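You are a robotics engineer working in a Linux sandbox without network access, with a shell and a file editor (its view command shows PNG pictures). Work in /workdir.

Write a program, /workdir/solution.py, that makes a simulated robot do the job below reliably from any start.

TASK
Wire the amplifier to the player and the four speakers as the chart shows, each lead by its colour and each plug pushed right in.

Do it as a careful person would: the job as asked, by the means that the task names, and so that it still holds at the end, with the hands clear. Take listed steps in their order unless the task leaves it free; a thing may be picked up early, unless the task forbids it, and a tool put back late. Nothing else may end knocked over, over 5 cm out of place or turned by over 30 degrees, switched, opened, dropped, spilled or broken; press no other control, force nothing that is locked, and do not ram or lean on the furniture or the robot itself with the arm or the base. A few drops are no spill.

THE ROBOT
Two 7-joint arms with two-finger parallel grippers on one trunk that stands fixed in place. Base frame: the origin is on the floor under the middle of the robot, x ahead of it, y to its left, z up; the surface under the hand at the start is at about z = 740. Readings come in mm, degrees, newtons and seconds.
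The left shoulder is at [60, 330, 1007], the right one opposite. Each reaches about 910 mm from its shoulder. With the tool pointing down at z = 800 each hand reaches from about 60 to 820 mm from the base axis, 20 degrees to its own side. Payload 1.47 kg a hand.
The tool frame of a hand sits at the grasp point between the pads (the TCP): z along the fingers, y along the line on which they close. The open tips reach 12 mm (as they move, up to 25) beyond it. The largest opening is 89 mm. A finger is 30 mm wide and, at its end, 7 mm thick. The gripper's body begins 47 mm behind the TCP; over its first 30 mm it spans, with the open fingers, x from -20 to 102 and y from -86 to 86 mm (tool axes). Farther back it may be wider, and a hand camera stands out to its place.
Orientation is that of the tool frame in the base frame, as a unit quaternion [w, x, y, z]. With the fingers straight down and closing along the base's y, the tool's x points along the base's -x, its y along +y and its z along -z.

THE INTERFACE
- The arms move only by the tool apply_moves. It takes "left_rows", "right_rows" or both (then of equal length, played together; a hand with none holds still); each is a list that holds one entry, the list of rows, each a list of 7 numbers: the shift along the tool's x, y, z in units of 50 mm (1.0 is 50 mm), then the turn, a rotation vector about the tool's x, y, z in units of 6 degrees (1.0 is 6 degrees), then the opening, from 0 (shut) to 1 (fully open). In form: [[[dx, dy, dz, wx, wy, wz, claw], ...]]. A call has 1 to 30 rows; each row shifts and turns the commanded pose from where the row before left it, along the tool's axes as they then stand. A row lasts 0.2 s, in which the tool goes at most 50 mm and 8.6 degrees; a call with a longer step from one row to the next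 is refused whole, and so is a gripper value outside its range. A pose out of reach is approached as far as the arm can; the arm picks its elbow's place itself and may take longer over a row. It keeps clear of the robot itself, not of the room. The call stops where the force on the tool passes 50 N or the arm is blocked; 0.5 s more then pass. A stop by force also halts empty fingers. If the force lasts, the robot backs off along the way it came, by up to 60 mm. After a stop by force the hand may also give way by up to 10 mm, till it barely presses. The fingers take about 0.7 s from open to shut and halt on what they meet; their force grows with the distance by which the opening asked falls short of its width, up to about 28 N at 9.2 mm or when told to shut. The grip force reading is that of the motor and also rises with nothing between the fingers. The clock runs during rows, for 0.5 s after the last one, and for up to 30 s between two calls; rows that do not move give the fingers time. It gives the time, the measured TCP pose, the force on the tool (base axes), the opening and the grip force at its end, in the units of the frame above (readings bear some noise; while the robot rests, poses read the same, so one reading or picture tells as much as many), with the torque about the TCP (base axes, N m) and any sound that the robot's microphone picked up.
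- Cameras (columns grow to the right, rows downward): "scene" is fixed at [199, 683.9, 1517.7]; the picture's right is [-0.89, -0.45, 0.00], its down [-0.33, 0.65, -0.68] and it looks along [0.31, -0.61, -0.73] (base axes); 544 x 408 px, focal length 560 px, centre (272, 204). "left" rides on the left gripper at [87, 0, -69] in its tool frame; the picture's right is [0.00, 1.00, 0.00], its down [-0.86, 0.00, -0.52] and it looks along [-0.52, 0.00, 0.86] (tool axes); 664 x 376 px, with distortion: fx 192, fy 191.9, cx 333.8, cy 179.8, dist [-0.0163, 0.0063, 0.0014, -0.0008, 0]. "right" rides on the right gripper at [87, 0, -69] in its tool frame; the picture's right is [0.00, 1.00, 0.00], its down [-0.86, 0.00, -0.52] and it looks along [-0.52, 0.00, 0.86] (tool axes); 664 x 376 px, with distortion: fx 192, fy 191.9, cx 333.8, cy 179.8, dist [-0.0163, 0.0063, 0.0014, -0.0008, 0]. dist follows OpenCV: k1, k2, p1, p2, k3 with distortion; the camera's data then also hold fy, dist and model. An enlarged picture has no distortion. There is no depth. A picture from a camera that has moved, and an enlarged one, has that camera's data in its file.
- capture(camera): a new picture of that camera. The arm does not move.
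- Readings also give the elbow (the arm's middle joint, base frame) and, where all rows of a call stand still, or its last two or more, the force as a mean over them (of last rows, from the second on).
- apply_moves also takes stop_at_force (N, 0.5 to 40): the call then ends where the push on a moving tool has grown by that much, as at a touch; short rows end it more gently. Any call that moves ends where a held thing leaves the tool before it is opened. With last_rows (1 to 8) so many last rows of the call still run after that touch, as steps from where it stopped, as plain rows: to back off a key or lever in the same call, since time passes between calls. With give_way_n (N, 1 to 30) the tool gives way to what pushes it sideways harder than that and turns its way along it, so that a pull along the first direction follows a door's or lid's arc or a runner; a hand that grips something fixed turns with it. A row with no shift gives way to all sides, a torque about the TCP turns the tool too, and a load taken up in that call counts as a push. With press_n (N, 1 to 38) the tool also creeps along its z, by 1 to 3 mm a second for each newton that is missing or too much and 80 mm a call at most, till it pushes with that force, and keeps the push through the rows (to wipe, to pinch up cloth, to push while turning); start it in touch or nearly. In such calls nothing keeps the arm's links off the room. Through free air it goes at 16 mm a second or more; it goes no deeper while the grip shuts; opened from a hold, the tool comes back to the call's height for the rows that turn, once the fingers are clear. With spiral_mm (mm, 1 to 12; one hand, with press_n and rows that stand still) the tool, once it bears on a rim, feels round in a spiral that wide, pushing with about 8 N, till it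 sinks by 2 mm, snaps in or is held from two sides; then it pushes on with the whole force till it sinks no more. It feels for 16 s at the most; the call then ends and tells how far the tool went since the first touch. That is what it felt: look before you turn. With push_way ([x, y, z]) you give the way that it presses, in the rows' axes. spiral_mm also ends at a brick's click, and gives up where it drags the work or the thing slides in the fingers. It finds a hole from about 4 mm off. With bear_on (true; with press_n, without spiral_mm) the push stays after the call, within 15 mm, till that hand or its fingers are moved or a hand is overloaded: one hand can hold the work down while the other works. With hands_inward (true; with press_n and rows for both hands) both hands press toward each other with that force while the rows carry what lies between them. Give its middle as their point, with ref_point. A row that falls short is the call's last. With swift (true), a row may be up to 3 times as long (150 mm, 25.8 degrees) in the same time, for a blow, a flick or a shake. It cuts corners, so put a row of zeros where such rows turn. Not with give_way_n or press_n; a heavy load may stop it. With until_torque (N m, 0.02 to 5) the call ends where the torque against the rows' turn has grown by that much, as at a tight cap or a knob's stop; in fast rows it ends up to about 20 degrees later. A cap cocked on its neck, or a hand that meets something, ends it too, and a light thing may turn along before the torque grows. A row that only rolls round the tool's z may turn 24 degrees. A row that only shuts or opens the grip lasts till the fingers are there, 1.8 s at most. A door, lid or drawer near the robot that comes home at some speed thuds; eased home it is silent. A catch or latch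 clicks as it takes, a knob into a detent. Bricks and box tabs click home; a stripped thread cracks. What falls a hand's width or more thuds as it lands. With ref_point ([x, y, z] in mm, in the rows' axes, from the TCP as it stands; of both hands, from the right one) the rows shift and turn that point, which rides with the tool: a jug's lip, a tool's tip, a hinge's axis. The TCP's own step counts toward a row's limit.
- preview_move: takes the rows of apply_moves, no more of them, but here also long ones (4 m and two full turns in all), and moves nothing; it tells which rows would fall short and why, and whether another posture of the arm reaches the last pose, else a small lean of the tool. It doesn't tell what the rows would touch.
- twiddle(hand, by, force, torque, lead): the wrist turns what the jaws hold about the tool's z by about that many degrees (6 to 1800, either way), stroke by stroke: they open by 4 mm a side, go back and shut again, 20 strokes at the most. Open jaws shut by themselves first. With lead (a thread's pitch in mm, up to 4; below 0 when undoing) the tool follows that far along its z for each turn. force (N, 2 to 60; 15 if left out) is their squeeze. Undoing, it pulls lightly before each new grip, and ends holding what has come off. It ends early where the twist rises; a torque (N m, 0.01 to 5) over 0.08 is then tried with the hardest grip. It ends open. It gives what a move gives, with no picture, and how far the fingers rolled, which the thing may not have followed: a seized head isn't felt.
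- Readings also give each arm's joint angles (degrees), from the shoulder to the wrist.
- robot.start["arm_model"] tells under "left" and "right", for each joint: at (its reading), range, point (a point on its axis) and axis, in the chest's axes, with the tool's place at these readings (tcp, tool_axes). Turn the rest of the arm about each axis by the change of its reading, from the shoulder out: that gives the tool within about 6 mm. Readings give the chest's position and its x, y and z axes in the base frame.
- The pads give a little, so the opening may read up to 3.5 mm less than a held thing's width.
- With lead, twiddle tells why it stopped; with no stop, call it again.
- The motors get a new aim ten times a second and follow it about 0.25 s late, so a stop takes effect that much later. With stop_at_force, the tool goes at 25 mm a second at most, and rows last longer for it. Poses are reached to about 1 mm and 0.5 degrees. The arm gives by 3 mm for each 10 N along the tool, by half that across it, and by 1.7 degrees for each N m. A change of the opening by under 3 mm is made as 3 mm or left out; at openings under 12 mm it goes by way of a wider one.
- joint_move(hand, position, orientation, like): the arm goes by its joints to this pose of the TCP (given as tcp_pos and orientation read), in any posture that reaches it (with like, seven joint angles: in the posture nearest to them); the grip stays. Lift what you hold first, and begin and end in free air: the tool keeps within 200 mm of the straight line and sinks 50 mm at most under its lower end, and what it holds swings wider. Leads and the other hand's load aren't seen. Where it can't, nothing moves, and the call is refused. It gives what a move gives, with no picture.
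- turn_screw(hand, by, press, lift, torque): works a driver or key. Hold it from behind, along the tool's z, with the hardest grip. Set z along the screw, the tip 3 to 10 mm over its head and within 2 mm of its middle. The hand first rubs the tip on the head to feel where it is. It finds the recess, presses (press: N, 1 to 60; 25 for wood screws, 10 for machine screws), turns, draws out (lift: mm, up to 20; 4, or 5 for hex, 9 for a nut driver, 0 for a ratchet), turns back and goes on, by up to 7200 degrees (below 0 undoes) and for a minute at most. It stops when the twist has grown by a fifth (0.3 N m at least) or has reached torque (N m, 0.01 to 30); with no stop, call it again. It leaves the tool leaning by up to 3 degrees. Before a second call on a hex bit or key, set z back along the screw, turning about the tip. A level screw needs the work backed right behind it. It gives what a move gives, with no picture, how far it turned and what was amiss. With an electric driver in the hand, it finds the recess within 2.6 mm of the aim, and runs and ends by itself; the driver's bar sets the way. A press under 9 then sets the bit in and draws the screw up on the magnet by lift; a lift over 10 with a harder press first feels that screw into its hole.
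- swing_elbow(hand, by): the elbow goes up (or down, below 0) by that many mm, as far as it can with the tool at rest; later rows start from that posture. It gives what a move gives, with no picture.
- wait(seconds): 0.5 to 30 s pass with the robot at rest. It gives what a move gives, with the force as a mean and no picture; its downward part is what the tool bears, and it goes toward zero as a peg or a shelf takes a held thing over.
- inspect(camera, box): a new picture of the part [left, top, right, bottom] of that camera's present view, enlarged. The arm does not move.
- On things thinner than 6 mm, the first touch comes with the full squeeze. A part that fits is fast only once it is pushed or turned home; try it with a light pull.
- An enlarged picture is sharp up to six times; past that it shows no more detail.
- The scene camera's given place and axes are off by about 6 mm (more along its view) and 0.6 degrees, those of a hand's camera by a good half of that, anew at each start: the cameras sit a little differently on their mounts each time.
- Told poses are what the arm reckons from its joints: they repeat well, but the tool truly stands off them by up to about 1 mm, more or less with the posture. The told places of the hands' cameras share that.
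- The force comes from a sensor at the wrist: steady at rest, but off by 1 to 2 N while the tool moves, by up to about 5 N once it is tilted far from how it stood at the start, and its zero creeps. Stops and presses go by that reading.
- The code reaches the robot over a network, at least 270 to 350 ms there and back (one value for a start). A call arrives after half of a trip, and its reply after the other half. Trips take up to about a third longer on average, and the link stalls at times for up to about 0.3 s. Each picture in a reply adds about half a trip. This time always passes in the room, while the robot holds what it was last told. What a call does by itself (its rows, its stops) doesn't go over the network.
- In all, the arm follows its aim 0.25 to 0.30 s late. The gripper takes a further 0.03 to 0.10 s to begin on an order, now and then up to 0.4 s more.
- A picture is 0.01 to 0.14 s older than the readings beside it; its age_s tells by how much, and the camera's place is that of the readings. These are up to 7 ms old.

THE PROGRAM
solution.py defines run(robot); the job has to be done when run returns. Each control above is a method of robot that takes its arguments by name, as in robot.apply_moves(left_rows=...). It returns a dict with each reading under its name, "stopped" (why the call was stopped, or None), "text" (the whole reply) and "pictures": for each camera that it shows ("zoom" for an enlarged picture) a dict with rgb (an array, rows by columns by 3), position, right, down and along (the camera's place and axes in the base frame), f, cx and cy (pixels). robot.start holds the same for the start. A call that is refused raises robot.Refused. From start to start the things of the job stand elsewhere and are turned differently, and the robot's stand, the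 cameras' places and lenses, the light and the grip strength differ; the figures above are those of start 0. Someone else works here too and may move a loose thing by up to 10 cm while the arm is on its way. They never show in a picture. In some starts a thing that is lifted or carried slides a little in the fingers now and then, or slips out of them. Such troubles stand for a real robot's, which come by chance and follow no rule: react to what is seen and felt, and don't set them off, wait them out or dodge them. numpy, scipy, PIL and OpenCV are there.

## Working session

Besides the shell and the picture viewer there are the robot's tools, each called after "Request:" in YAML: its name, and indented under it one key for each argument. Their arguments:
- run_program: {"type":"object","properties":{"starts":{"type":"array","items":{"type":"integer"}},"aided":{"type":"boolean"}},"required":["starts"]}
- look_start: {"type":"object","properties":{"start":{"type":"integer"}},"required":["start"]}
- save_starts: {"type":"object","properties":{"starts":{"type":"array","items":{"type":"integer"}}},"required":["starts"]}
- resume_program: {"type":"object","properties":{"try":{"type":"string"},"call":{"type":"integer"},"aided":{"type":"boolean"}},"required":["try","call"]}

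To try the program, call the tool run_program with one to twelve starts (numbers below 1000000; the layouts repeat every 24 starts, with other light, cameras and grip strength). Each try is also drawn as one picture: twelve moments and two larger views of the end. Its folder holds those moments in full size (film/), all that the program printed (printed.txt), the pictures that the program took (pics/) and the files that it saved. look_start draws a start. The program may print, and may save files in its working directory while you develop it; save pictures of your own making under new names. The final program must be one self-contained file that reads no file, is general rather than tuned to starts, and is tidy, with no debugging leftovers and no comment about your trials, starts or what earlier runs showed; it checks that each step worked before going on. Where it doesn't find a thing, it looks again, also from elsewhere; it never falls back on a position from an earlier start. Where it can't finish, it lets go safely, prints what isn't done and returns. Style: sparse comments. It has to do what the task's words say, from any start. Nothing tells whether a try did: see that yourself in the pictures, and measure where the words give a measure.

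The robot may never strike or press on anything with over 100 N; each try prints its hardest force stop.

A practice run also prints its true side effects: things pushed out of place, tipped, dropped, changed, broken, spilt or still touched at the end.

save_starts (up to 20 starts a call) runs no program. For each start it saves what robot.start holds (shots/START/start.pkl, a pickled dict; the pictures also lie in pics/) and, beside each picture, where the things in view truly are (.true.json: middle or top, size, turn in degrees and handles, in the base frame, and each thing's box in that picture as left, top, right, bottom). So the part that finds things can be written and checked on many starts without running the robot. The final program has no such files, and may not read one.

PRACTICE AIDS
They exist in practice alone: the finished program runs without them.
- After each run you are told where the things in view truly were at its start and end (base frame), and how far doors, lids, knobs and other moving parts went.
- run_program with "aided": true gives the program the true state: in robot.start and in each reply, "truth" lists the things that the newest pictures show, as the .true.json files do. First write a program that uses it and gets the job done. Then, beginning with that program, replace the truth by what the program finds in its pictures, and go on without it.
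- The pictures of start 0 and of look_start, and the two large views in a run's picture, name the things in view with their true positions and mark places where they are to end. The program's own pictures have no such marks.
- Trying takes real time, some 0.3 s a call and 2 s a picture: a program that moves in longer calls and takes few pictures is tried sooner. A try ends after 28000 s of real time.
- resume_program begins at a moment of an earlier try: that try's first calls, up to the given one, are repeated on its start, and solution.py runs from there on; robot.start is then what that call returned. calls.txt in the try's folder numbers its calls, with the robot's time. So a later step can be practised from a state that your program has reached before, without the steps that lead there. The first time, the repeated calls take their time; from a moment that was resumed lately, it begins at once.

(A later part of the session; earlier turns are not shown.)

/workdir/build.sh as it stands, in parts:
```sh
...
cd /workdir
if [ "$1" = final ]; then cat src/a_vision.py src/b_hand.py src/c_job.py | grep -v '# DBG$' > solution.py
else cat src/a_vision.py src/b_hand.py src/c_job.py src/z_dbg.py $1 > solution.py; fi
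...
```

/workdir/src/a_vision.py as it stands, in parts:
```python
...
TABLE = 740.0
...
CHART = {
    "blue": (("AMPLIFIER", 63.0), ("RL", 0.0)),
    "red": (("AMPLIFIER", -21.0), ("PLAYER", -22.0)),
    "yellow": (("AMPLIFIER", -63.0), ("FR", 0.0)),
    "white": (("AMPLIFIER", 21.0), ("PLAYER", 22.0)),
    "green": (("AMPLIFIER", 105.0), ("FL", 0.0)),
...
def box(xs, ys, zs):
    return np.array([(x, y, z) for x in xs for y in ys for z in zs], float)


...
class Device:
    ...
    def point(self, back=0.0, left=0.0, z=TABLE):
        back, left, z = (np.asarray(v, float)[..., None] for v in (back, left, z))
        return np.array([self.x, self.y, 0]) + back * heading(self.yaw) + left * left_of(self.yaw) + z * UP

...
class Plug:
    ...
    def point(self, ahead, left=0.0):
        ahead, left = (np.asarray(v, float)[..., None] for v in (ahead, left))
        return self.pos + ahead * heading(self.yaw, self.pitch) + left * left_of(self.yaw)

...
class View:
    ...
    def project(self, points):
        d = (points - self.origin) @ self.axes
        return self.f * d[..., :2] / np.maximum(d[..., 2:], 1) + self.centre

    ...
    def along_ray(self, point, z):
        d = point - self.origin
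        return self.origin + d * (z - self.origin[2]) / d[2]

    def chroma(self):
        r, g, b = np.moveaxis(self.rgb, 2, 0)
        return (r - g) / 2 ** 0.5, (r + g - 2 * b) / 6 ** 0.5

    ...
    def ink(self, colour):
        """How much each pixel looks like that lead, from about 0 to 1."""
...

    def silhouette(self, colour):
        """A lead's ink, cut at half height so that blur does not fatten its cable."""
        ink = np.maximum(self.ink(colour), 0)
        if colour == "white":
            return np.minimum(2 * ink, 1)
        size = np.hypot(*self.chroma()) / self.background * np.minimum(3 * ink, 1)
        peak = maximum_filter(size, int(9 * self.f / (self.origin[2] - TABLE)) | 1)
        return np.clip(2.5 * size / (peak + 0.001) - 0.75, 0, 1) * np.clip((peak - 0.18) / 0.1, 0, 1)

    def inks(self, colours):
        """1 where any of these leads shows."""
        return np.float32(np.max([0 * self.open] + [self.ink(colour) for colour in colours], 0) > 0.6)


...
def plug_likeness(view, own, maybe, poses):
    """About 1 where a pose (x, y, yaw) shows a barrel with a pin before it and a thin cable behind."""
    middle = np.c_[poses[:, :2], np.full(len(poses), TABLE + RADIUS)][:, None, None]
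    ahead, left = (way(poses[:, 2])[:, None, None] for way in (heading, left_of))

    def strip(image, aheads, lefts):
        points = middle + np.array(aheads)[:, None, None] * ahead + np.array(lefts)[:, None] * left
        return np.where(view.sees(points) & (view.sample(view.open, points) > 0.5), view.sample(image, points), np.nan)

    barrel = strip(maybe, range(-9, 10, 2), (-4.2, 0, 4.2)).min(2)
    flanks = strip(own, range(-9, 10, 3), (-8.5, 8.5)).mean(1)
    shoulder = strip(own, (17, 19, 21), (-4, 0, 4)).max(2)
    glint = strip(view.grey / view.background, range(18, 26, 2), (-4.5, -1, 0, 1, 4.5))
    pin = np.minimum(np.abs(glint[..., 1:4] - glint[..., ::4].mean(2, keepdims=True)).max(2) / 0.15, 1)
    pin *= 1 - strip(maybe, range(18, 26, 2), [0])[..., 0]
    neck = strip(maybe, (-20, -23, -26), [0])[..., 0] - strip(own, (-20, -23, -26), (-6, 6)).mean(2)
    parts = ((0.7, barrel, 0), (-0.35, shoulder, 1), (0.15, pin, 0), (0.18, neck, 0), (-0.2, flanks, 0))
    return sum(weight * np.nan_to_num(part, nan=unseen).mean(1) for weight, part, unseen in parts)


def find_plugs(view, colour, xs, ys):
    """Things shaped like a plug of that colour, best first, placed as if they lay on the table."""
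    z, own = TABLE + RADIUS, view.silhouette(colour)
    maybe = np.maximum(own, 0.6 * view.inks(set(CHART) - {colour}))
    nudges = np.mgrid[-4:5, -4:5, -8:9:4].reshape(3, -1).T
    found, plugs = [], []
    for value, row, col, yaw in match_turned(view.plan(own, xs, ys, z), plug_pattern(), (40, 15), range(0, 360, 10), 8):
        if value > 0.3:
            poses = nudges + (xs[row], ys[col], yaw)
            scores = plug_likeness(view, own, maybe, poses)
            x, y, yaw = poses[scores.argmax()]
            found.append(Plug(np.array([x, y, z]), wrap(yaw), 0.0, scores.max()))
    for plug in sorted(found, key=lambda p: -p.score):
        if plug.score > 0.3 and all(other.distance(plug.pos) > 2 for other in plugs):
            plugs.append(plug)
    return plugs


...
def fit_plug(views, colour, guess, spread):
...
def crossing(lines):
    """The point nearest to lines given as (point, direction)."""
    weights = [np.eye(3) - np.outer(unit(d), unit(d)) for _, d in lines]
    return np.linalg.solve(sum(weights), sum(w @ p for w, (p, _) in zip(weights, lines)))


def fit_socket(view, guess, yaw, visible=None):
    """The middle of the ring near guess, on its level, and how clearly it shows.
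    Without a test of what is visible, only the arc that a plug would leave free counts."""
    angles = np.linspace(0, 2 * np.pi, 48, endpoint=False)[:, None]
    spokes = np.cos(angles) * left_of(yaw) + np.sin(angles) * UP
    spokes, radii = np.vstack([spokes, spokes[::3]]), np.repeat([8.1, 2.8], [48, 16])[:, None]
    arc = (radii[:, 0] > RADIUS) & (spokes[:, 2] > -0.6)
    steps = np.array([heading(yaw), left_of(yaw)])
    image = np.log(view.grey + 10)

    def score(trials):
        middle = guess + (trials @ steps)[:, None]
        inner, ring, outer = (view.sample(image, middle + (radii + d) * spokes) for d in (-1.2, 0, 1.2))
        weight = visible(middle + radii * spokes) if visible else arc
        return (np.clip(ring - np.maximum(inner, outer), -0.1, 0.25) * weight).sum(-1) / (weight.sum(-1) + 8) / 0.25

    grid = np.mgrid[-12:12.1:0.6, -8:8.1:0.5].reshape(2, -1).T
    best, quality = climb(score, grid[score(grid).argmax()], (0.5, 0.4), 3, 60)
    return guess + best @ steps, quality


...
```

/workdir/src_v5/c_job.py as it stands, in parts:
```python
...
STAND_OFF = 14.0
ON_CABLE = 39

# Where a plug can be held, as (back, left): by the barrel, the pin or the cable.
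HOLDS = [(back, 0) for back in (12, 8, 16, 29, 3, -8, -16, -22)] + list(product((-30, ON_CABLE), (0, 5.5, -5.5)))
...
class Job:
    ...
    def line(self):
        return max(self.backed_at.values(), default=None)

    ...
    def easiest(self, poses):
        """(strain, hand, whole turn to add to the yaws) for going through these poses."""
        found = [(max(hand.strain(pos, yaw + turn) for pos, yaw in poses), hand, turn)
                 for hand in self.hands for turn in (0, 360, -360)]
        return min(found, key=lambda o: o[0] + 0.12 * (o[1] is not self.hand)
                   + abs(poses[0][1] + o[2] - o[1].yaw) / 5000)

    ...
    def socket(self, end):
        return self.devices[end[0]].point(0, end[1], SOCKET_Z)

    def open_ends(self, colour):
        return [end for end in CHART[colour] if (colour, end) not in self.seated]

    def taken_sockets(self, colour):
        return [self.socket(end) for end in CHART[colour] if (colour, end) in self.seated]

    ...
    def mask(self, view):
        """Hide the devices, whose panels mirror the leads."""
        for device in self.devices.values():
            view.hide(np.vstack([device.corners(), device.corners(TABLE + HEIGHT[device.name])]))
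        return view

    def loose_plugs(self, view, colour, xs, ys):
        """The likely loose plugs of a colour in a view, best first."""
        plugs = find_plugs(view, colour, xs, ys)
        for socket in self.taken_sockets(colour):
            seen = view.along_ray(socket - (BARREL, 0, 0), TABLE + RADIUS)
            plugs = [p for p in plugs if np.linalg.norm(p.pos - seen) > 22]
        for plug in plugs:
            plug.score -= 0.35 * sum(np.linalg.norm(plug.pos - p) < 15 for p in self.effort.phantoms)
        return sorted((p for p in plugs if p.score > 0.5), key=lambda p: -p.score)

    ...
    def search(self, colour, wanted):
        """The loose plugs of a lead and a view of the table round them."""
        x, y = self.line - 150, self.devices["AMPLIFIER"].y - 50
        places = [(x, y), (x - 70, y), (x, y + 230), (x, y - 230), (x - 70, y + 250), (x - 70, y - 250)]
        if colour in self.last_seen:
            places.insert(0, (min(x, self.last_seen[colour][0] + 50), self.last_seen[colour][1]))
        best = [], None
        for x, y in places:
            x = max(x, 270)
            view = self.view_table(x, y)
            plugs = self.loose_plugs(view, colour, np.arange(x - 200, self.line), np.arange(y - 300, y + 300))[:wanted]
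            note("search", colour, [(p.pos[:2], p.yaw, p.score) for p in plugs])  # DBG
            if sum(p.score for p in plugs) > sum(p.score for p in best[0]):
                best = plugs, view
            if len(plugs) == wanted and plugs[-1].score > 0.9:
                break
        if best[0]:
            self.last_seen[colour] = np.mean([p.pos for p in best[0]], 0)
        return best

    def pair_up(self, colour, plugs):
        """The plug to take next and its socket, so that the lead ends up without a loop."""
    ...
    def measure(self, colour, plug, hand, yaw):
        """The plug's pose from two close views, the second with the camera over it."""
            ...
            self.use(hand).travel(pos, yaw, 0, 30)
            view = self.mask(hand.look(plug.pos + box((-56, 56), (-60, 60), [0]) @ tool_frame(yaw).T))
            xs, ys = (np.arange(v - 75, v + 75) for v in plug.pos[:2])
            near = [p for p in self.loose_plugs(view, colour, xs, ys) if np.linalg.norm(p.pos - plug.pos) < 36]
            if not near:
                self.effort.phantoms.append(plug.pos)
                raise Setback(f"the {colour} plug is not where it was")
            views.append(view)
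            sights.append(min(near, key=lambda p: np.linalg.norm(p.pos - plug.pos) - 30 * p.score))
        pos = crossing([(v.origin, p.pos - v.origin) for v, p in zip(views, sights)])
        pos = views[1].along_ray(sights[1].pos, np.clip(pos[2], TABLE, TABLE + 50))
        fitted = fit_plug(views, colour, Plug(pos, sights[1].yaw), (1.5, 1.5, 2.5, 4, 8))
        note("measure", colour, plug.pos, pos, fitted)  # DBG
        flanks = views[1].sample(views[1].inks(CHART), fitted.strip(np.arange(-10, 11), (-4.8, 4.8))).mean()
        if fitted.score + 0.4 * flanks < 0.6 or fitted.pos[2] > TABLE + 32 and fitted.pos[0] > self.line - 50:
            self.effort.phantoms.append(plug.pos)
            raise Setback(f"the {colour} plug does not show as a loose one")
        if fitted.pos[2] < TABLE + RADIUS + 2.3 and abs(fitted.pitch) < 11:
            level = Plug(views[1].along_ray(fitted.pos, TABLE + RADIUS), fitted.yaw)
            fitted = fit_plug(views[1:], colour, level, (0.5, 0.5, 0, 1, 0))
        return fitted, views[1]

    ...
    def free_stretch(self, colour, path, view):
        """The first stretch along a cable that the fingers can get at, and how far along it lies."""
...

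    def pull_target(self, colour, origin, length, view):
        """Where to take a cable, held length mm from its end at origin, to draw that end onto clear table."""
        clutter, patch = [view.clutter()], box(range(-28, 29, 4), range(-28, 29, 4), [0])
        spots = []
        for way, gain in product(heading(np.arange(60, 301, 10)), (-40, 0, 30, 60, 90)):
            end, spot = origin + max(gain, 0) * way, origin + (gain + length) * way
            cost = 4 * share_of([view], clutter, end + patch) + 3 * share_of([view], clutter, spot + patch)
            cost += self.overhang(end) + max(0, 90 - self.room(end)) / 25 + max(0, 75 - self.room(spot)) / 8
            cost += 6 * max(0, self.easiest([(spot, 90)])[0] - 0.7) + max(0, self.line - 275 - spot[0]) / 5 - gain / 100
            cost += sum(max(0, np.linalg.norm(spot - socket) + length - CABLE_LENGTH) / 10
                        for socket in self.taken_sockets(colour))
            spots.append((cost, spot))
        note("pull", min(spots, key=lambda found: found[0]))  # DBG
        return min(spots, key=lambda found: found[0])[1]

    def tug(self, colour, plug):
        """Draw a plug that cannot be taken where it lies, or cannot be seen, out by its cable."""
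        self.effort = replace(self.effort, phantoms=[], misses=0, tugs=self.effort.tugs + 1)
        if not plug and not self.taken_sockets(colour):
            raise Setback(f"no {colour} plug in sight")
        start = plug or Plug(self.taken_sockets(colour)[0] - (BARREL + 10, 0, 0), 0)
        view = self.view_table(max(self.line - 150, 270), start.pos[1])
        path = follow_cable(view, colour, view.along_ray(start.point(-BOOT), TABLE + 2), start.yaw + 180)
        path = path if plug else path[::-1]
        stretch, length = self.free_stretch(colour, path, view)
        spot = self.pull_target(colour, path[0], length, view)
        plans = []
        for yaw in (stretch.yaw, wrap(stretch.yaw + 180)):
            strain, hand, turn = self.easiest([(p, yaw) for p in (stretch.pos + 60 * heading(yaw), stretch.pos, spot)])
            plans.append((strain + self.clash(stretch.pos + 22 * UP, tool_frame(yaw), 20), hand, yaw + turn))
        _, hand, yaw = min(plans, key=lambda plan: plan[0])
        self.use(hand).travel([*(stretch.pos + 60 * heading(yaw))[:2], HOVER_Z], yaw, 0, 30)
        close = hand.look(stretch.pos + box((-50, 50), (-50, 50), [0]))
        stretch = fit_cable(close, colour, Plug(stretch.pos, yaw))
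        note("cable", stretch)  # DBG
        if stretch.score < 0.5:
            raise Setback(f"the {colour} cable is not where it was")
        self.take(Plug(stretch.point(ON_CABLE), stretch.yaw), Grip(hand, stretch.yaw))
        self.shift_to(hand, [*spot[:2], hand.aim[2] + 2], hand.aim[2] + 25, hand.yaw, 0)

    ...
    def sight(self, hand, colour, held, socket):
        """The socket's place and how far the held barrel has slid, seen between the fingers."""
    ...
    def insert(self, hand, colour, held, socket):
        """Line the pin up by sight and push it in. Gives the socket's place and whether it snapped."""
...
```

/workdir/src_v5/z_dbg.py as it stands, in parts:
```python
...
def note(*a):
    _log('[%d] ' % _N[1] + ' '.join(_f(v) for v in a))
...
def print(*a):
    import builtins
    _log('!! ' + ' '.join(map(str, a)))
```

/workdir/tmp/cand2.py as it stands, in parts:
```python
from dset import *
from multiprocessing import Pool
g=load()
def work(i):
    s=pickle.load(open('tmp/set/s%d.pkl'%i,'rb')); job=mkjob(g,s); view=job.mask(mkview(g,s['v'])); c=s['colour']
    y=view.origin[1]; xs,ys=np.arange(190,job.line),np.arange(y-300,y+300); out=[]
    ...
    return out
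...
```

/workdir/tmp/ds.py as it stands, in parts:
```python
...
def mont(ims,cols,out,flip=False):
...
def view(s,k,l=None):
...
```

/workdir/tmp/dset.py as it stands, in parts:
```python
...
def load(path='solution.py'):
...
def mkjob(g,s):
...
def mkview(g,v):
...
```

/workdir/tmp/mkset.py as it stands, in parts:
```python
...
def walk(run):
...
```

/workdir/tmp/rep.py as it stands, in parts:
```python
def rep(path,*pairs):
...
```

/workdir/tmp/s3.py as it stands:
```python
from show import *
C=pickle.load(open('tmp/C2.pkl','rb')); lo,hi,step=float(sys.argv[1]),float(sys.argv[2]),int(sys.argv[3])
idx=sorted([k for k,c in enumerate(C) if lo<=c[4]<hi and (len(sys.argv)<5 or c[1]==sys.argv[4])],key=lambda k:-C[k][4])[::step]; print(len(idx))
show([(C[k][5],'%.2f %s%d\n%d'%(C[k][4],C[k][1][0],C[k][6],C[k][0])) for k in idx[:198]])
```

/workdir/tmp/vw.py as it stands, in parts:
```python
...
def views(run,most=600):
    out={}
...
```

View /workdir/tmp/m0.png

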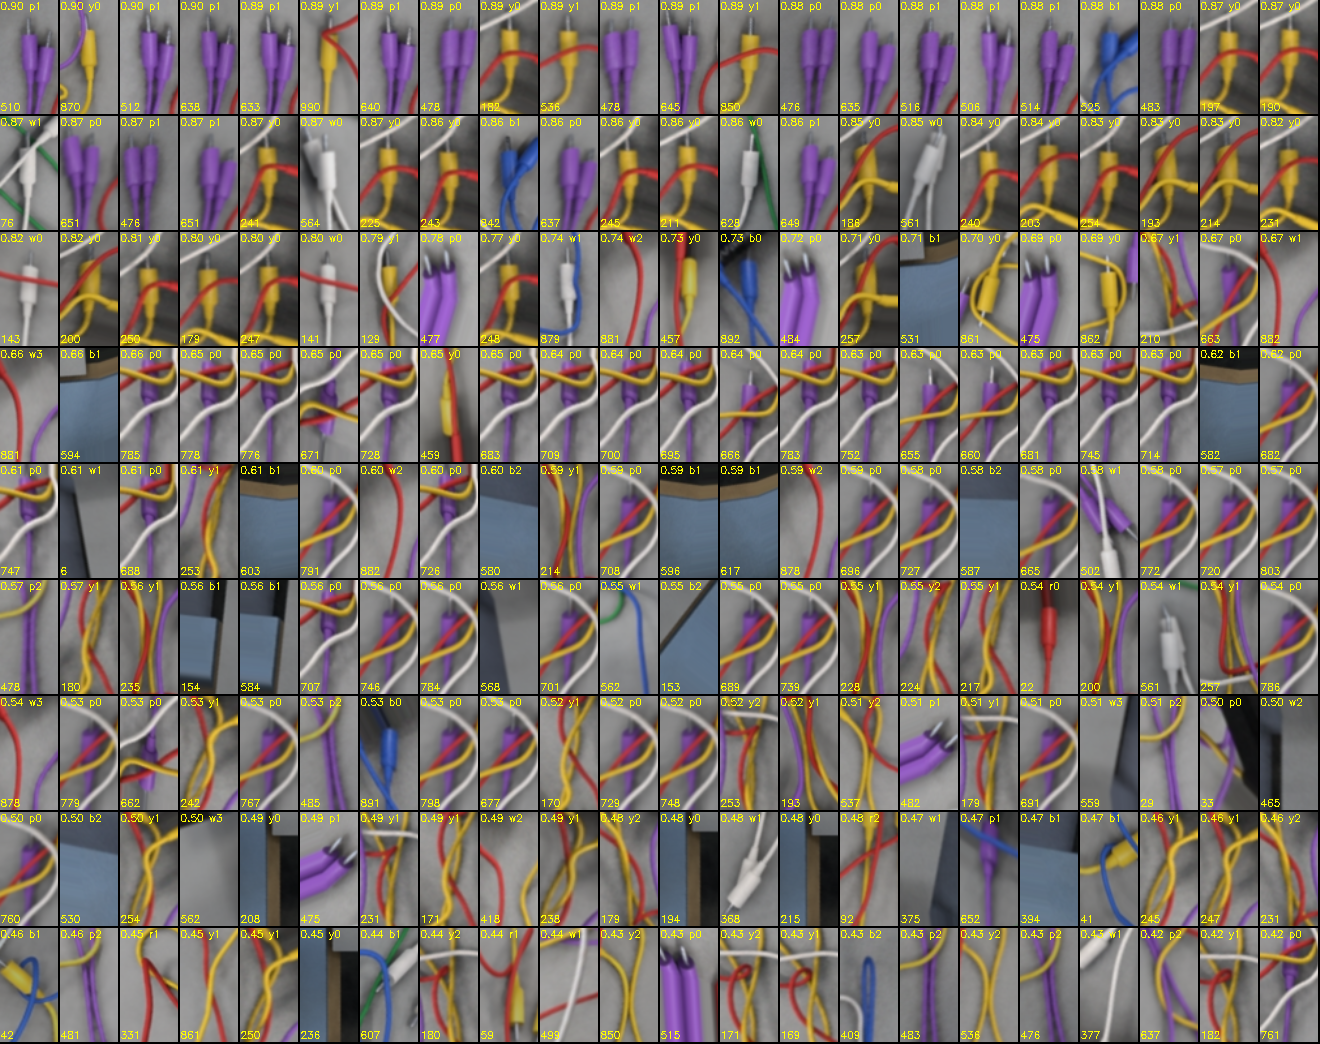

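```bash
cd /workdir && cat > tmp/e3.py <<'EOF'
import sys; sys.path.insert(0,'tmp')
from rep import rep
rep('src/a_vision.py',
'''        ink = np.maximum(self.ink(colour), 0)
        if colour == "white":
            return np.minimum(2 * ink, 1)
''','''        ink = self.ink(colour)
        if colour == "white":
            return np.clip(2.3 * ink - 0.3, 0, 1)
''',
'''    parts = ((0.7, barrel, 0), (-0.35, shoulder, 1), (0.15, pin, 0), (0.18, neck, 0), (-0.2, flanks, 0))
''','''    parts = ((0.7, barrel, 0), (-0.35, shoulder, 1), (0.15, pin, 0), (0.18, neck, 0),
             (-0.2, flanks, 0), (-0.25, flanks.min(1, keepdims=True), 0))
''',
'''        if plug.score > 0.3 and all(''','''        if plug.score > 0.48 and all(''',
'''def fit_socket(''','''def triangulate(views, colour, sights):
    """A plug's pose from where it shows in two views."""
    pos = crossing([(view.origin, sight.pos - view.origin) for view, sight in zip(views, sights)])
    pos = views[1].along_ray(sights[1].pos, np.clip(pos[2], TABLE, TABLE + 50))
    return fit_plug(views, colour, Plug(pos, sights[1].yaw), (1.5, 1.5, 2.5, 4, 8))


def fit_socket(''')
rep('src/c_job.py',
'''        return sorted((p for p in plugs if p.score > 0.5), key=lambda p: -p.score)''',
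'''        return sorted((p for p in plugs if p.score > 0.35), key=lambda p: -p.score)''',
'''plug.score -= 0.35 * sum(''','''plug.score -= 0.25 * sum(''',
'''            if len(plugs) == wanted and plugs[-1].score > 0.9:
                break
        if best[0]:
            self.last_seen[colour] = np.mean([p.pos for p in best[0]], 0)
        return best
''','''            if len(plugs) == wanted and plugs[-1].score > SURE:
                break
        plugs = [p for p in best[0] if p.score > SURE] or best[0][:1]
        if plugs:
            self.last_seen[colour] = np.mean([p.pos for p in plugs], 0)
        return plugs, best[1]
''',
'''ON_CABLE = 39
''','''ON_CABLE = 39
SURE = 0.72  # a plug's likeness from which it is hardly ever something else
''',
'''            sights.append(min(near, key=lambda p: np.linalg.norm(p.pos - plug.pos) - 30 * p.score))
        pos = crossing([(v.origin, p.pos - v.origin) for v, p in zip(views, sights)])
        pos = views[1].along_ray(sights[1].pos, np.clip(pos[2], TABLE, TABLE + 50))
        fitted = fit_plug(views, colour, Plug(pos, sights[1].yaw), (1.5, 1.5, 2.5, 4, 8))
        note("measure", colour, plug.pos, pos, fitted)  # DBG
''','''            sights.append(near)
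        top = min(sights[1], key=lambda p: np.linalg.norm(p.pos - plug.pos) - 50 * p.score)
        fitted = max((triangulate(views, colour, (side, top)) for side in sights[0]),
                     key=lambda p: p.score - p.pos[2] / 200)
        note("measure", colour, plug.pos, top.pos, fitted)  # DBG
''')
EOF
python tmp/e3.py; ./build.sh; cat > tmp/mtest.py <<'EOF'
from dset import *
from multiprocessing import Pool
g=load()
def work(i):
    s=pickle.load(open('tmp/set/m%d.pkl'%i,'rb')); job=mkjob(g,s); c=s['colour']; w=s['line'].split()
    guess=np.array(eval(w[3])); old=eval(w[5]); views=[mkview(g,v) for v in s['v']]; it=iter(views)
    h=job.hands[0]; h.travel=lambda *a:None; h.look=lambda *a:next(it); job.use=lambda x:h
    t=time.time()
    try: p,_=job.measure(c,g['Plug'](guess,old[1]),h,old[1]); new=(p.pos,p.yaw,p.pitch,p.score)
    except g['Setback'] as e: new=str(e)
    return i,s['run'],s['n'],c,old,new,s['out'],time.time()-t
if __name__=='__main__':
    with Pool(2) as P: R=P.map(work,range(688))
    pickle.dump(R,open('tmp/MR.pkl','wb')); print(np.mean([r[-1] for r in R]))
    for i,run,n,c,old,new,out,_ in R:
        was='does not show as' in ''.join(out)
        if isinstance(new,str):
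            if not was: print(i,run,n,c,old,new[-20:],''.join(out)[-40:])
        elif was or np.linalg.norm((new[0]-old[0])[:2])>2.5 or abs(new[0][2]-old[0][2])>3.5 or abs(g['wrap'](new[1]-old[1]))>4: print(i,run,n,c,old,g['_f'](new),''.join(out)[-40:])
EOF
time python tmp/mtest.py
```

```text
1520 solution.py
0.4719303153281988
7 020_start11 60 white ((498.1, 237.4, 745.1), 1.47, -2.8, 0.69)  is not where it was [510] held (-12.4,0.00,21.2) 11.2
160 020_start7 153 yellow ((498.9, 115.6, 745.5), 120.7, 16.6, 0.54) ((499.0,115.9,746.0),115.6,0.00,0.66) !! Setback: a finger landed on something
161 020_start7 162 yellow ((498.7, 115.8, 747.4), 125.6, 23.5, 0.61) ((499.7,116.8,746.0),114.9,0.00,0.63) !! Setback: a finger landed on something
162 020_start7 171 yellow ((501.3, 112.7, 746.0), 118.2, 6.2, 0.46) ((499.3,116.9,746.0),115.1,0.00,0.64) !! Setback: a finger landed on something
163 020_start7 180 yellow ((500.7, 114.2, 745.6), 119.4, 7.7, 0.43) ((499.7,116.8,746.0),114.1,0.00,0.62) !! Setback: a finger landed on something
164 020_start7 189 yellow ((495.0, 110.0, 757.0), 119.5, 8.6, 0.38) ((496.8,116.3,746.0),116.6,0.00,0.63) yellow plug does not show as a loose one
170 020_start7 271 yellow ((501.8, 108.8, 749.5), 109.7, -10.7, 0.32) ((499.3,117.6,746.0),115.6,0.00,0.66) yellow plug does not show as a loose one
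171 020_start7 385 yellow ((499.0, 116.9, 747.7), 122.3, 19.6, 0.57) ((499.4,117.5,746.0),115.7,0.00,0.63) !! Setback: the fingers closed to 0.9 mm
178 020_start7 462 yellow ((503.4, 113.8, 754.6), 117.8, 21.5, 0.37) ((505.6,117.7,746.0),110.5,0.00,0.55) yellow plug does not show as a loose one
179 020_start7 472 yellow ((483.2, 67.8, 780.4), 78.4, 9.1, 0.27)  is not where it was !! Setback: a finger landed on something
180 020_start7 481 yellow ((482.8, 68.0, 781.3), 80.2, 13.5, 0.27)  is not where it was !! Setback: a finger landed on something
366 024_start25 59 yellow ((359.3, 26.6, 742.4), 72.8, 6.9, 0.49) ((359.7,25.2,746.0),70.3,0.00,0.39) [586] held (-2.65,0.00,21.8) 11.2
476 026_start100 250 purple ((425.6, 38.6, 762.6), 115.6, -15.3, 0.32) ((437.9,37.1,746.0),100.3,0.00,0.59) !! Setback: the fingers closed to 0.0 mm
530 026_start103 102 yellow ((492.3, 108.3, 746.1), 113.3, -0.23, 0.44) ((489.5,114.9,746.0),113.0,0.00,0.66) 456.3,-9.8,742.0),-92.0,0.00,0.00) 110.0
533 026_start103 131 yellow ((354.7, 40.7, 765.5), -120.7, -21.5, 0.41)  is not where it was [1105] held (-39.3,0.00,24.6) 2.00
535 026_start103 146 yellow ((443.1, 64.3, 755.4), 62.1, -32.4, 0.68) ((443.2,65.1,749.0),60.3,30.3,0.46) !! Setback: the fingers closed to 3.3 mm
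real	2m56.398s
user	5m17.904s
sys	0m6.211s
```

```bash
cd /workdir && cat > tmp/mv.py <<'EOF'
from dset import *
g=load(); ims=[]
for i in sys.argv[1:]:
    s=pickle.load(open('tmp/set/m%s.pkl'%i,'rb')); job=mkjob(g,s); c=s['colour']; w=s['line'].split(); guess=np.array(eval(w[3]))
    for v in s['v']:
        view=job.mask(mkview(g,v)); xs,ys=(np.arange(v-75,v+75) for v in guess[:2])
        ps=g['find_plugs'](view,c,xs,ys); print(i,guess,g['_f'](ps))
        im=np.uint8(np.clip(view.rgb,0,255)).copy(); sil=np.uint8(255*np.dstack([view.silhouette(c)]*3))
        for p in ps: cv2.arrowedLine(im,*[tuple(int(x) for x in view.project(p.point(a))) for a in (-13,13)],(255,0,255),2)
        ims+=[cv2.resize(a,None,fx=.5,fy=.5,interpolation=cv2.INTER_AREA)[::-1,::-1] for a in (im,sil)]
mont(ims,4,'tmp/m0.png')
EOF
python tmp/mv.py 7 533 535 366 476
```

```text
7 [499.  236.1 746. ] ()
7 [499.  236.1 746. ] (((501.0,237.1,746.0),0.00,0.00,0.99))
533 [358.2  34.9 746. ] ()
533 [358.2  34.9 746. ] ()
535 [447.2  62.9 746. ] (((446.2,63.9,746.0),80.0,0.00,0.86))
535 [447.2  62.9 746. ] (((445.2,68.9,746.0),56.0,0.00,0.94))
366 [357.3  20.2 746. ] (((326.3,26.2,746.0),66.0,0.00,1.03),((355.3,24.2,746.0),70.0,0.00,0.73))
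366 [357.3  20.2 746. ] (((326.3,28.2,746.0),70.0,0.00,1.03),((358.3,24.2,746.0),66.0,0.00,0.87))
476 [437.7  38.6 746. ] (((438.7,36.6,746.0),100.0,0.00,0.93),((422.7,40.6,746.0),110.0,0.00,0.92))
476 [437.7  38.6 746. ] (((437.7,40.6,746.0),104.0,0.00,0.93),((421.7,43.6,746.0),110.0,0.00,0.93))
```

View /workdir/tmp/m0.png

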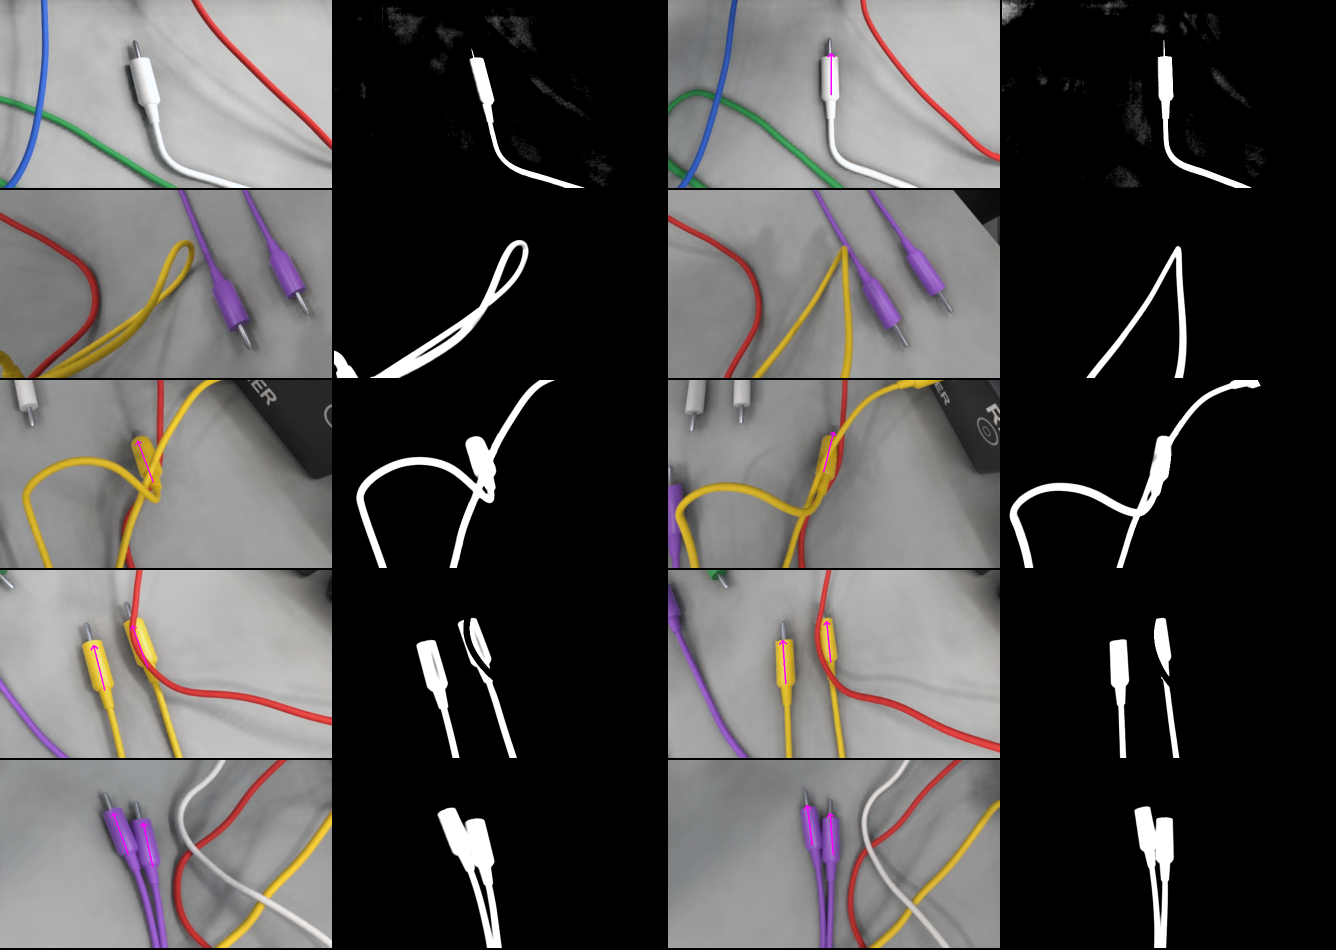

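```bash
cd /workdir && cat > tmp/e4.py <<'EOF'
import sys; sys.path.insert(0,'tmp')
from rep import rep
rep('src/a_vision.py',
('    def silhouette(self, colour):','    def inks(self'),
'''    def silhouette(self, colour):
        """A lead at its true width: blur fattens a coloured cable, and shade thins a white barrel."""
        ink, scale = self.ink(colour), self.f / (self.origin[2] - TABLE)
        if colour == "white":
            return maximum_filter(np.clip(2 * ink - 0.4, 0, 1), round(1.8 * scale))
        size = np.hypot(*self.chroma()) / self.background * np.minimum(3 * ink, 1)
        peak = maximum_filter(size, round(9 * scale))
        return np.clip(2.5 * size / (peak + 0.001) - 0.75, 0, 1) * np.clip((peak - 0.18) / 0.1, 0, 1)

''')
EOF
python tmp/e4.py; ./build.sh; python tmp/mtest.py | grep -v 020_start7; python tmp/cand2.py; python tmp/s3.py 0.48 0.93 2
```

```text
1520 solution.py
0.4791242941174396
366 024_start25 59 yellow ((359.3, 26.6, 742.4), 72.8, 6.9, 0.49) ((359.7,25.2,746.0),70.3,0.00,0.39) [586] held (-2.65,0.00,21.8) 11.2
476 026_start100 250 purple ((425.6, 38.6, 762.6), 115.6, -15.3, 0.32) ((437.9,37.1,746.0),100.3,0.00,0.59) !! Setback: the fingers closed to 0.0 mm
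530 026_start103 102 yellow ((492.3, 108.3, 746.1), 113.3, -0.23, 0.44) ((489.5,114.9,746.0),113.0,0.00,0.66) 456.3,-9.8,742.0),-92.0,0.00,0.00) 110.0
533 026_start103 131 yellow ((354.7, 40.7, 765.5), -120.7, -21.5, 0.41)  is not where it was [1105] held (-39.3,0.00,24.6) 2.00
535 026_start103 146 yellow ((443.1, 64.3, 755.4), 62.1, -32.4, 0.68) ((443.2,65.1,749.0),60.3,30.3,0.46) !! Setback: the fingers closed to 3.3 mm
1367 (array([  0,   0,   0,  14,  59,  51,  36,  27,  13,  11,  25,  72,  96,
       208, 755,   0]), array([0.3 , 0.35, 0.4 , 0.45, 0.5 , 0.55, 0.6 , 0.65, 0.7 , 0.75, 0.8 ,
       0.85, 0.9 , 0.95, 1.  , 1.05, 1.1 ]))
182
```

View /workdir/tmp/m0.png

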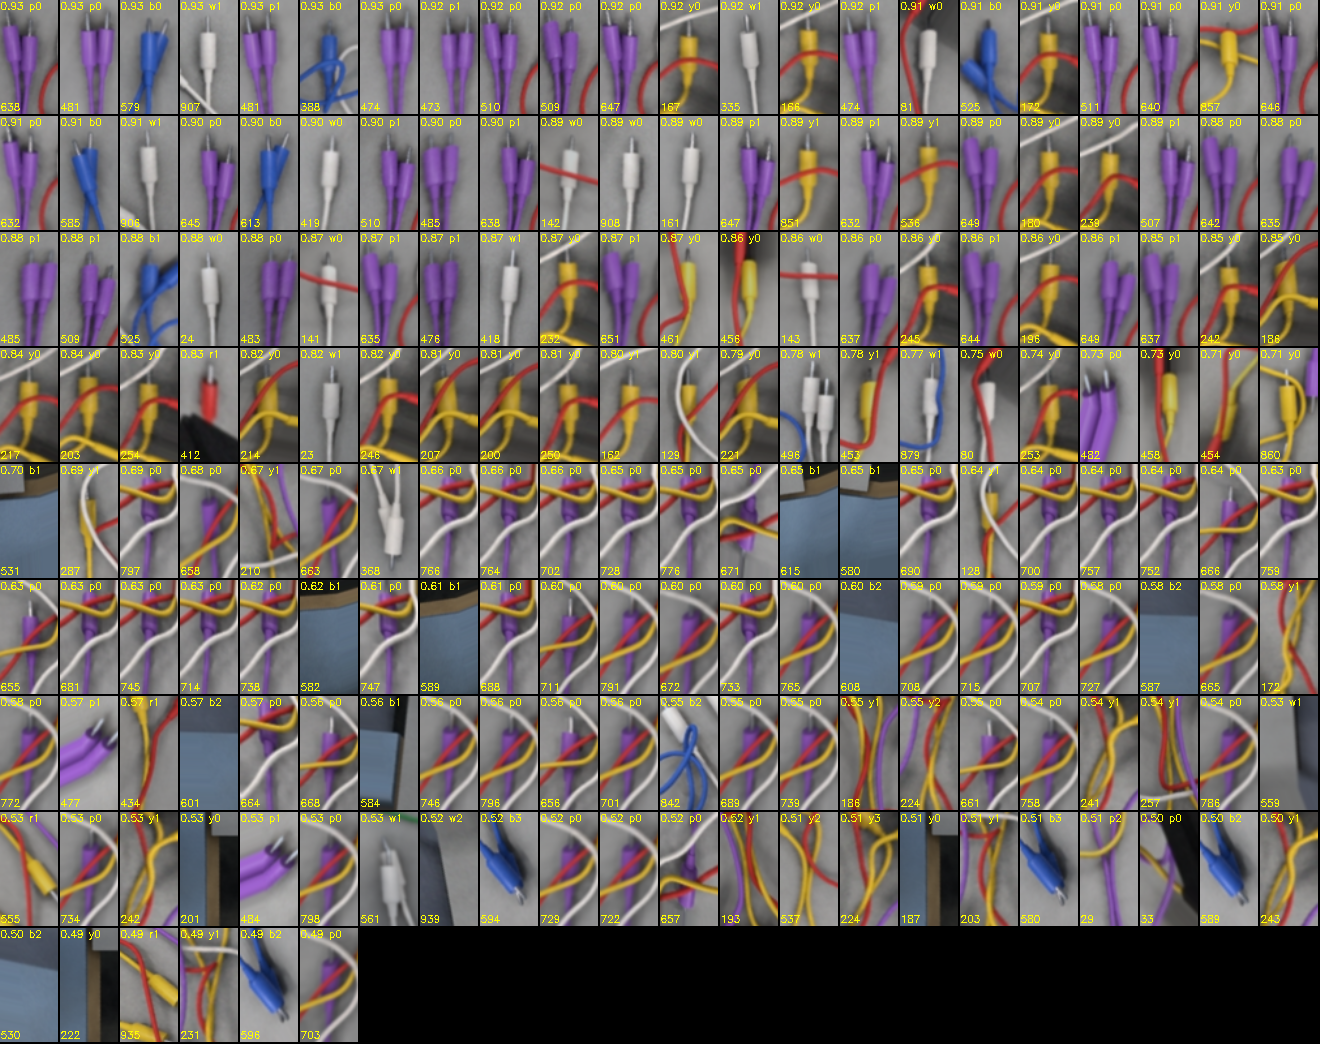

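```bash
cd /workdir && cat > tmp/q2.py <<'EOF'
from dset import *
C=pickle.load(open('tmp/C2.pkl','rb')); real=[];ph=[]
for i,c,pos,yaw,sc,_,rank in C:
    s=pickle.load(open('tmp/set/s%d.pkl'%i,'rb')); ys=[d['y'] for d in s['devices'].values()]
    (real if sc>0.72 else ph).append((pos[1]-max(ys),pos[1]-min(ys),pos[0]))
real,ph=np.array(real),np.array(ph)
print(real[:,0].max(),real[:,1].min(),real[:,2].min()); print(np.sort(ph[:,0])[-45:].round()); print(np.sort(ph[:,1])[:5].round())
EOF
python tmp/q2.py; python tmp/tugtest.py 026_start100 26 241 026_start103 58 88 026_start104 78 026_start105 36 2>&1 | tail; for r in 100 103 104 105; do grep -B12 ' stretch ' runs/026_start$r/log.txt | grep -E 'view' | awk '{print $2}' | tr '\n' ' '; echo; done
```

```text
-54.049122260656645 3.38829677556663 212.0
[-320. -303. -271. -260. -259. -259. -259. -259. -244. -238. -238. -219.
 -219.   59.   60.   60.   65.   65.   65.   65.   70.   71.   72.   74.
   79.   79.   80.   80.   80.   80.   80.   80.   80.   80.   80.   80.
   81.   84.  171.  173.  174.  177.  178.  178.  180.]
[124. 178. 182. 197. 209.]
    ims.append(draw(run,int(a.rstrip('b')),a.endswith('b')))
               ~~~~^^^^^^^^^^^^^^^^^^^^^^^^^^^^^^^^^^^^^^^^
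  File "/workdir/tmp/tugtest.py", line 26, in draw
    plugs=job.loose_plugs(view,c,np.arange(200,job.line),np.arange(view.origin[1]-300,view.origin[1]+300))[:len(job.open_ends(c))]
          ~~~~~~~~~~~~~~~^^^^^^^^^^^^^^^^^^^^^^^^^^^^^^^^^^^^^^^^^^^^^^^^^^^^^^^^^^^^^^^^^^^^^^^^^^^^^^^^^
  File "<string>", line 987, in loose_plugs
  File "<string>", line 365, in find_plugs
  File "<string>", line 190, in silhouette
  File "<string>", line 185, in ink
KeyError: '((471.1,220.0,742.0),65.0,0.00,0.94)'
23 24 25 72 73 74 121 122 123 261 262 263 264 315 316 317 353 354 355 356 394 395 396 397 447 448 449 490 491 492 532 533 534 572 573 574 575 
58 59 60 61 88 89 90 91 100 101 102 103 151 152 153 187 188 189 
75 76 77 
34 35 36 110 111 112 
```

```bash
cd /workdir && cat > tmp/e5.py <<'EOF'
import sys; sys.path.insert(0,'tmp')
from rep import rep
rep('src/c_job.py',
'''        plugs = find_plugs(view, colour, xs, ys)
        for socket''','''        row = [device.y for device in self.devices.values()]
        plugs = [p for p in find_plugs(view, colour, xs, ys) if p.score > SURE or min(row) < p.pos[1] < max(row)]
        for socket''')
EOF
python tmp/e5.py; ./build.sh; cat > tmp/mktug.py <<'EOF'
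import sys; sys.path[:0]=['tmp','src']
from mkset import *
T=[]
for d in sorted(glob.glob('runs/02[46]_*')):
    run=os.path.basename(d)
    for job,V,n,L,i in walk(run):
        nx=L[i+1].split()
        if len(nx)>2 and nx[1]=='search': colour=nx[2]
        if len(nx)>2 and nx[1]=='stretch':
            v=V[n]; v=(v[0],{k:v[1][k] for k in ('rgb','position','right','down','along','f','cx','cy')})+tuple(v[2:])
            T.append(dict(run=run,n=n,devices={k:vars(v).copy() for k,v in job.devices.items()},backed=dict(job.backed_at),seated=set(job.seated),colour=colour,v=v,lines=L[i+1:i+3]))
pickle.dump(T,open('tmp/TUG.pkl','wb')); print(len(T))
EOF
python tmp/mktug.py; cat > tmp/tt.py <<'EOF'
from dset import *
g=load(); T=pickle.load(open('tmp/TUG.pkl','rb')); ims=[]
for k in map(int,sys.argv[1:]):
    s=T[k]; job=mkjob(g,s); view=job.mask(mkview(g,s['v'])); c=s['colour']
    plugs=job.loose_plugs(view,c,np.arange(200,job.line),np.arange(view.origin[1]-300,view.origin[1]+300))[:len(job.open_ends(c))]
    plugs=[p for p in plugs if p.score>.72] or plugs[:1]
    plug=job.pair_up(c,plugs)[0] if plugs else None
    start=plug or g['Plug'](job.taken_sockets(c)[0]-(23,0,0),0)
    path=g['follow_cable'](view,c,view.along_ray(start.point(-24),742),start.yaw+180); path=path if plug else path[::-1]
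    im=np.uint8(np.clip(view.rgb,0,255)).copy(); P=lambda p:tuple(int(v) for v in view.project(np.array(p,float)))
    for p in path: cv2.circle(im,P(p),1,(0,255,255),-1)
    if ' pull ' in s['lines'][1]:
        old=eval(s['lines'][1].split()[2])[1]; cv2.circle(im,P(old),5,(0,0,0),2)
    try:
        st,length=job.free_stretch(c,path,view)
        import inspect
        spot=job.pull_target(c,path[0],length,view) if len(inspect.signature(job.pull_target).parameters)==4 else job.pull_target(c,path[0],st,length,view)
        cv2.line(im,P(st.point(0,14)),P(st.point(0,-14)),(255,0,255),2); cv2.arrowedLine(im,P(st.pos),P(spot),(255,128,0),2)
        cv2.circle(im,P(spot-length*g['unit'](spot-path[0])),6,(255,128,0),1)
    except g['Setback'] as e: print(k,e)
    im=im[::-1,::-1].copy(); cv2.putText(im,'%d %s %d'%(k,s['run'][4:],s['n']),(3,18),0,.7,(255,255,0),2)
    ims.append(cv2.resize(im,None,fx=.66,fy=.66,interpolation=cv2.INTER_AREA))
mont(ims,3,'tmp/m0.png')
EOF
python - <<'EOF'
import pickle
for k,s in enumerate(pickle.load(open('/workdir/tmp/TUG.pkl','rb'))): print(k,s['run'],s['n'],s['colour'],end=' | ')
EOF
```

```text
1521 solution.py
24
0 024_start20 78 white | 1 024_start21 73 blue | 2 024_start25 104 yellow | 3 024_start28 111 white | 4 024_start31 60 red | 5 026_start100 25 blue | 6 026_start100 74 blue | 7 026_start100 123 blue | 8 026_start100 264 purple | 9 026_start100 317 purple | 10 026_start100 356 purple | 11 026_start100 397 purple | 12 026_start100 449 purple | 13 026_start100 492 purple | 14 026_start100 534 purple | 15 026_start100 575 purple | 16 026_start103 61 red | 17 026_start103 91 yellow | 18 026_start103 103 yellow | 19 026_start103 153 yellow | 20 026_start103 189 yellow | 21 026_start104 77 white | 22 026_start105 36 blue | 23 026_start105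 112 yellow | 
```

```bash
cd /workdir && python tmp/tt.py 0 1 2 3 4 5 6 8 16 17 19 20 21 22 23
```

```text
1 no free stretch of the blue cable shows
```

View /workdir/tmp/m0.png

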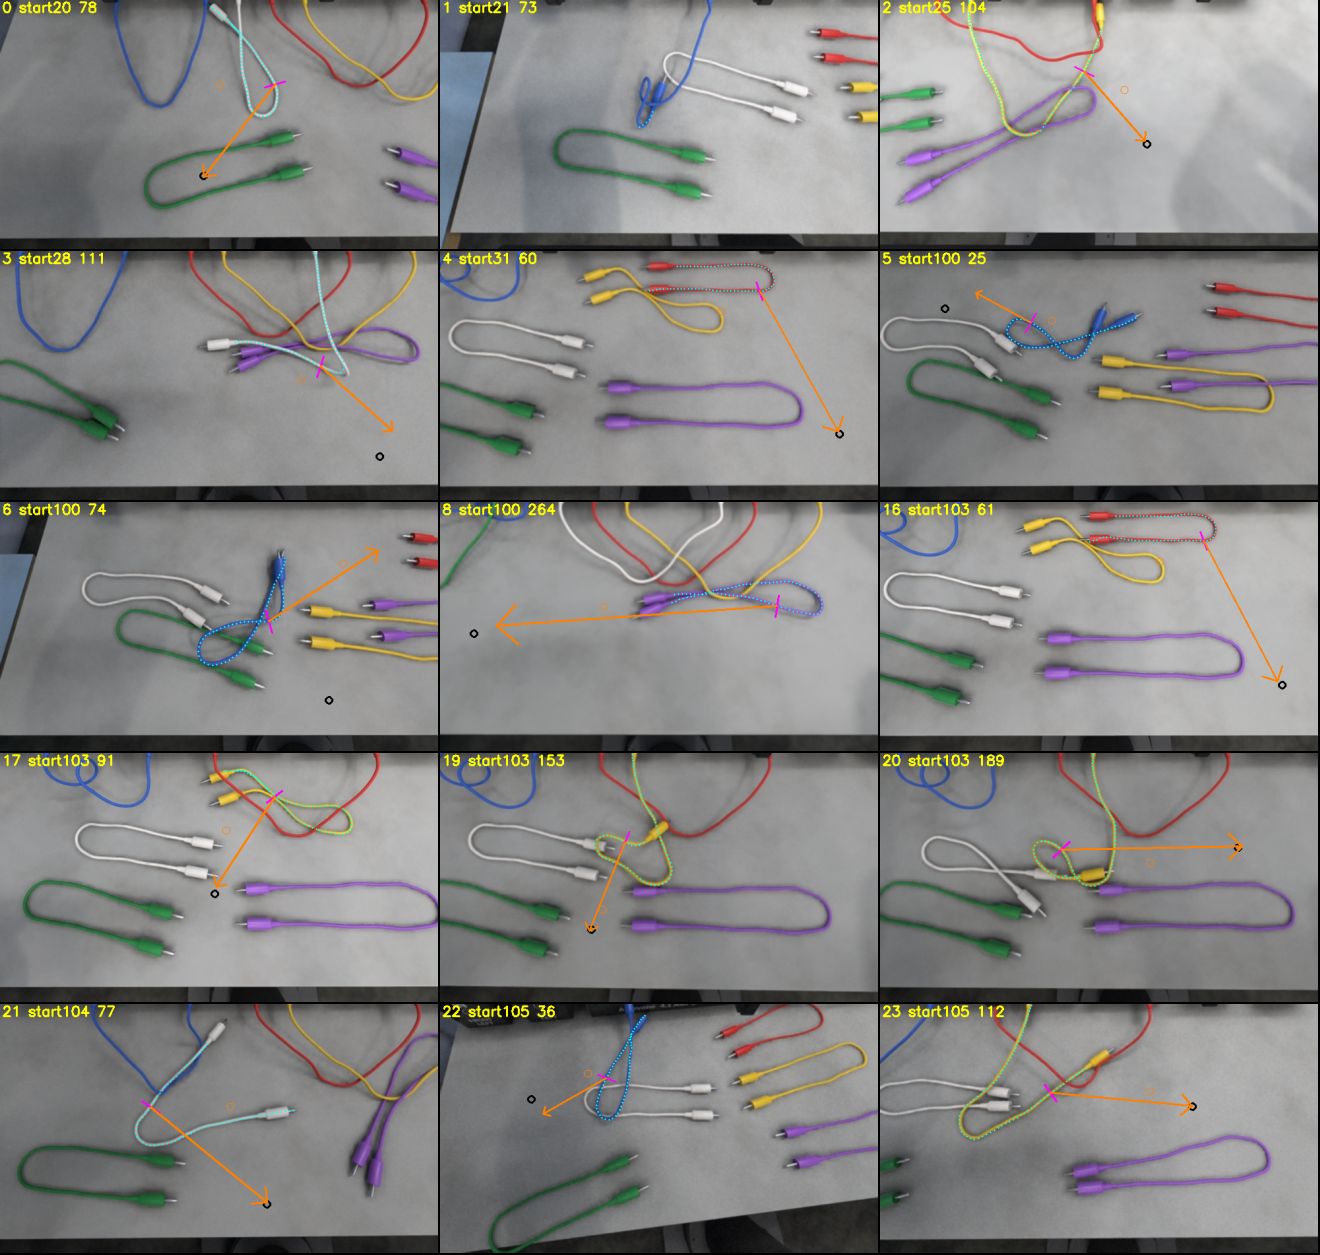

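```bash
cd /workdir && cat > tmp/e6.py <<'EOF'
import sys; sys.path.insert(0,'tmp')
from rep import rep
rep('src/c_job.py',
'''    def pull_target(self, colour, origin, length, view):
        """Where to take a cable, held length mm from its end at origin, to draw that end onto clear table."""
        clutter, patch = [view.clutter()], box(range(-28, 29, 4), range(-28, 29, 4), [0])
''','''    def pull_target(self, colour, origin, stretch, length, view):
        """Where to take a stretch of cable, length mm from its end at origin, to draw that end onto clear table."""
        clutter, patch = [view.clutter()], box(range(-28, 29, 4), range(-28, 29, 4), [0])
        home = np.mean([self.socket(end)[1] for end in CHART[colour]])
''',
'''            cost += 6 * max(0, self.easiest([(spot, 90)])[0] - 0.7) + max(0, self.line - 275 - spot[0]) / 5 - gain / 100
''','''            cost += 6 * max(0, self.easiest([(spot, 90)])[0] - 0.7) + max(0, self.line - 275 - spot[0]) / 5
            cost += np.linalg.norm(spot - stretch.pos) / 250 + max(0, abs(spot[1] - home) - 120) / 150 - gain / 70
''',
'''self.pull_target(colour, path[0], length, view)''','''self.pull_target(colour, path[0], stretch, length, view)''')
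EOF
python tmp/e6.py; ./build.sh; python tmp/tt.py 0 9 2 3 4 5 6 8 16 17 19 20 21 22 23
```

```text
1523 solution.py
```

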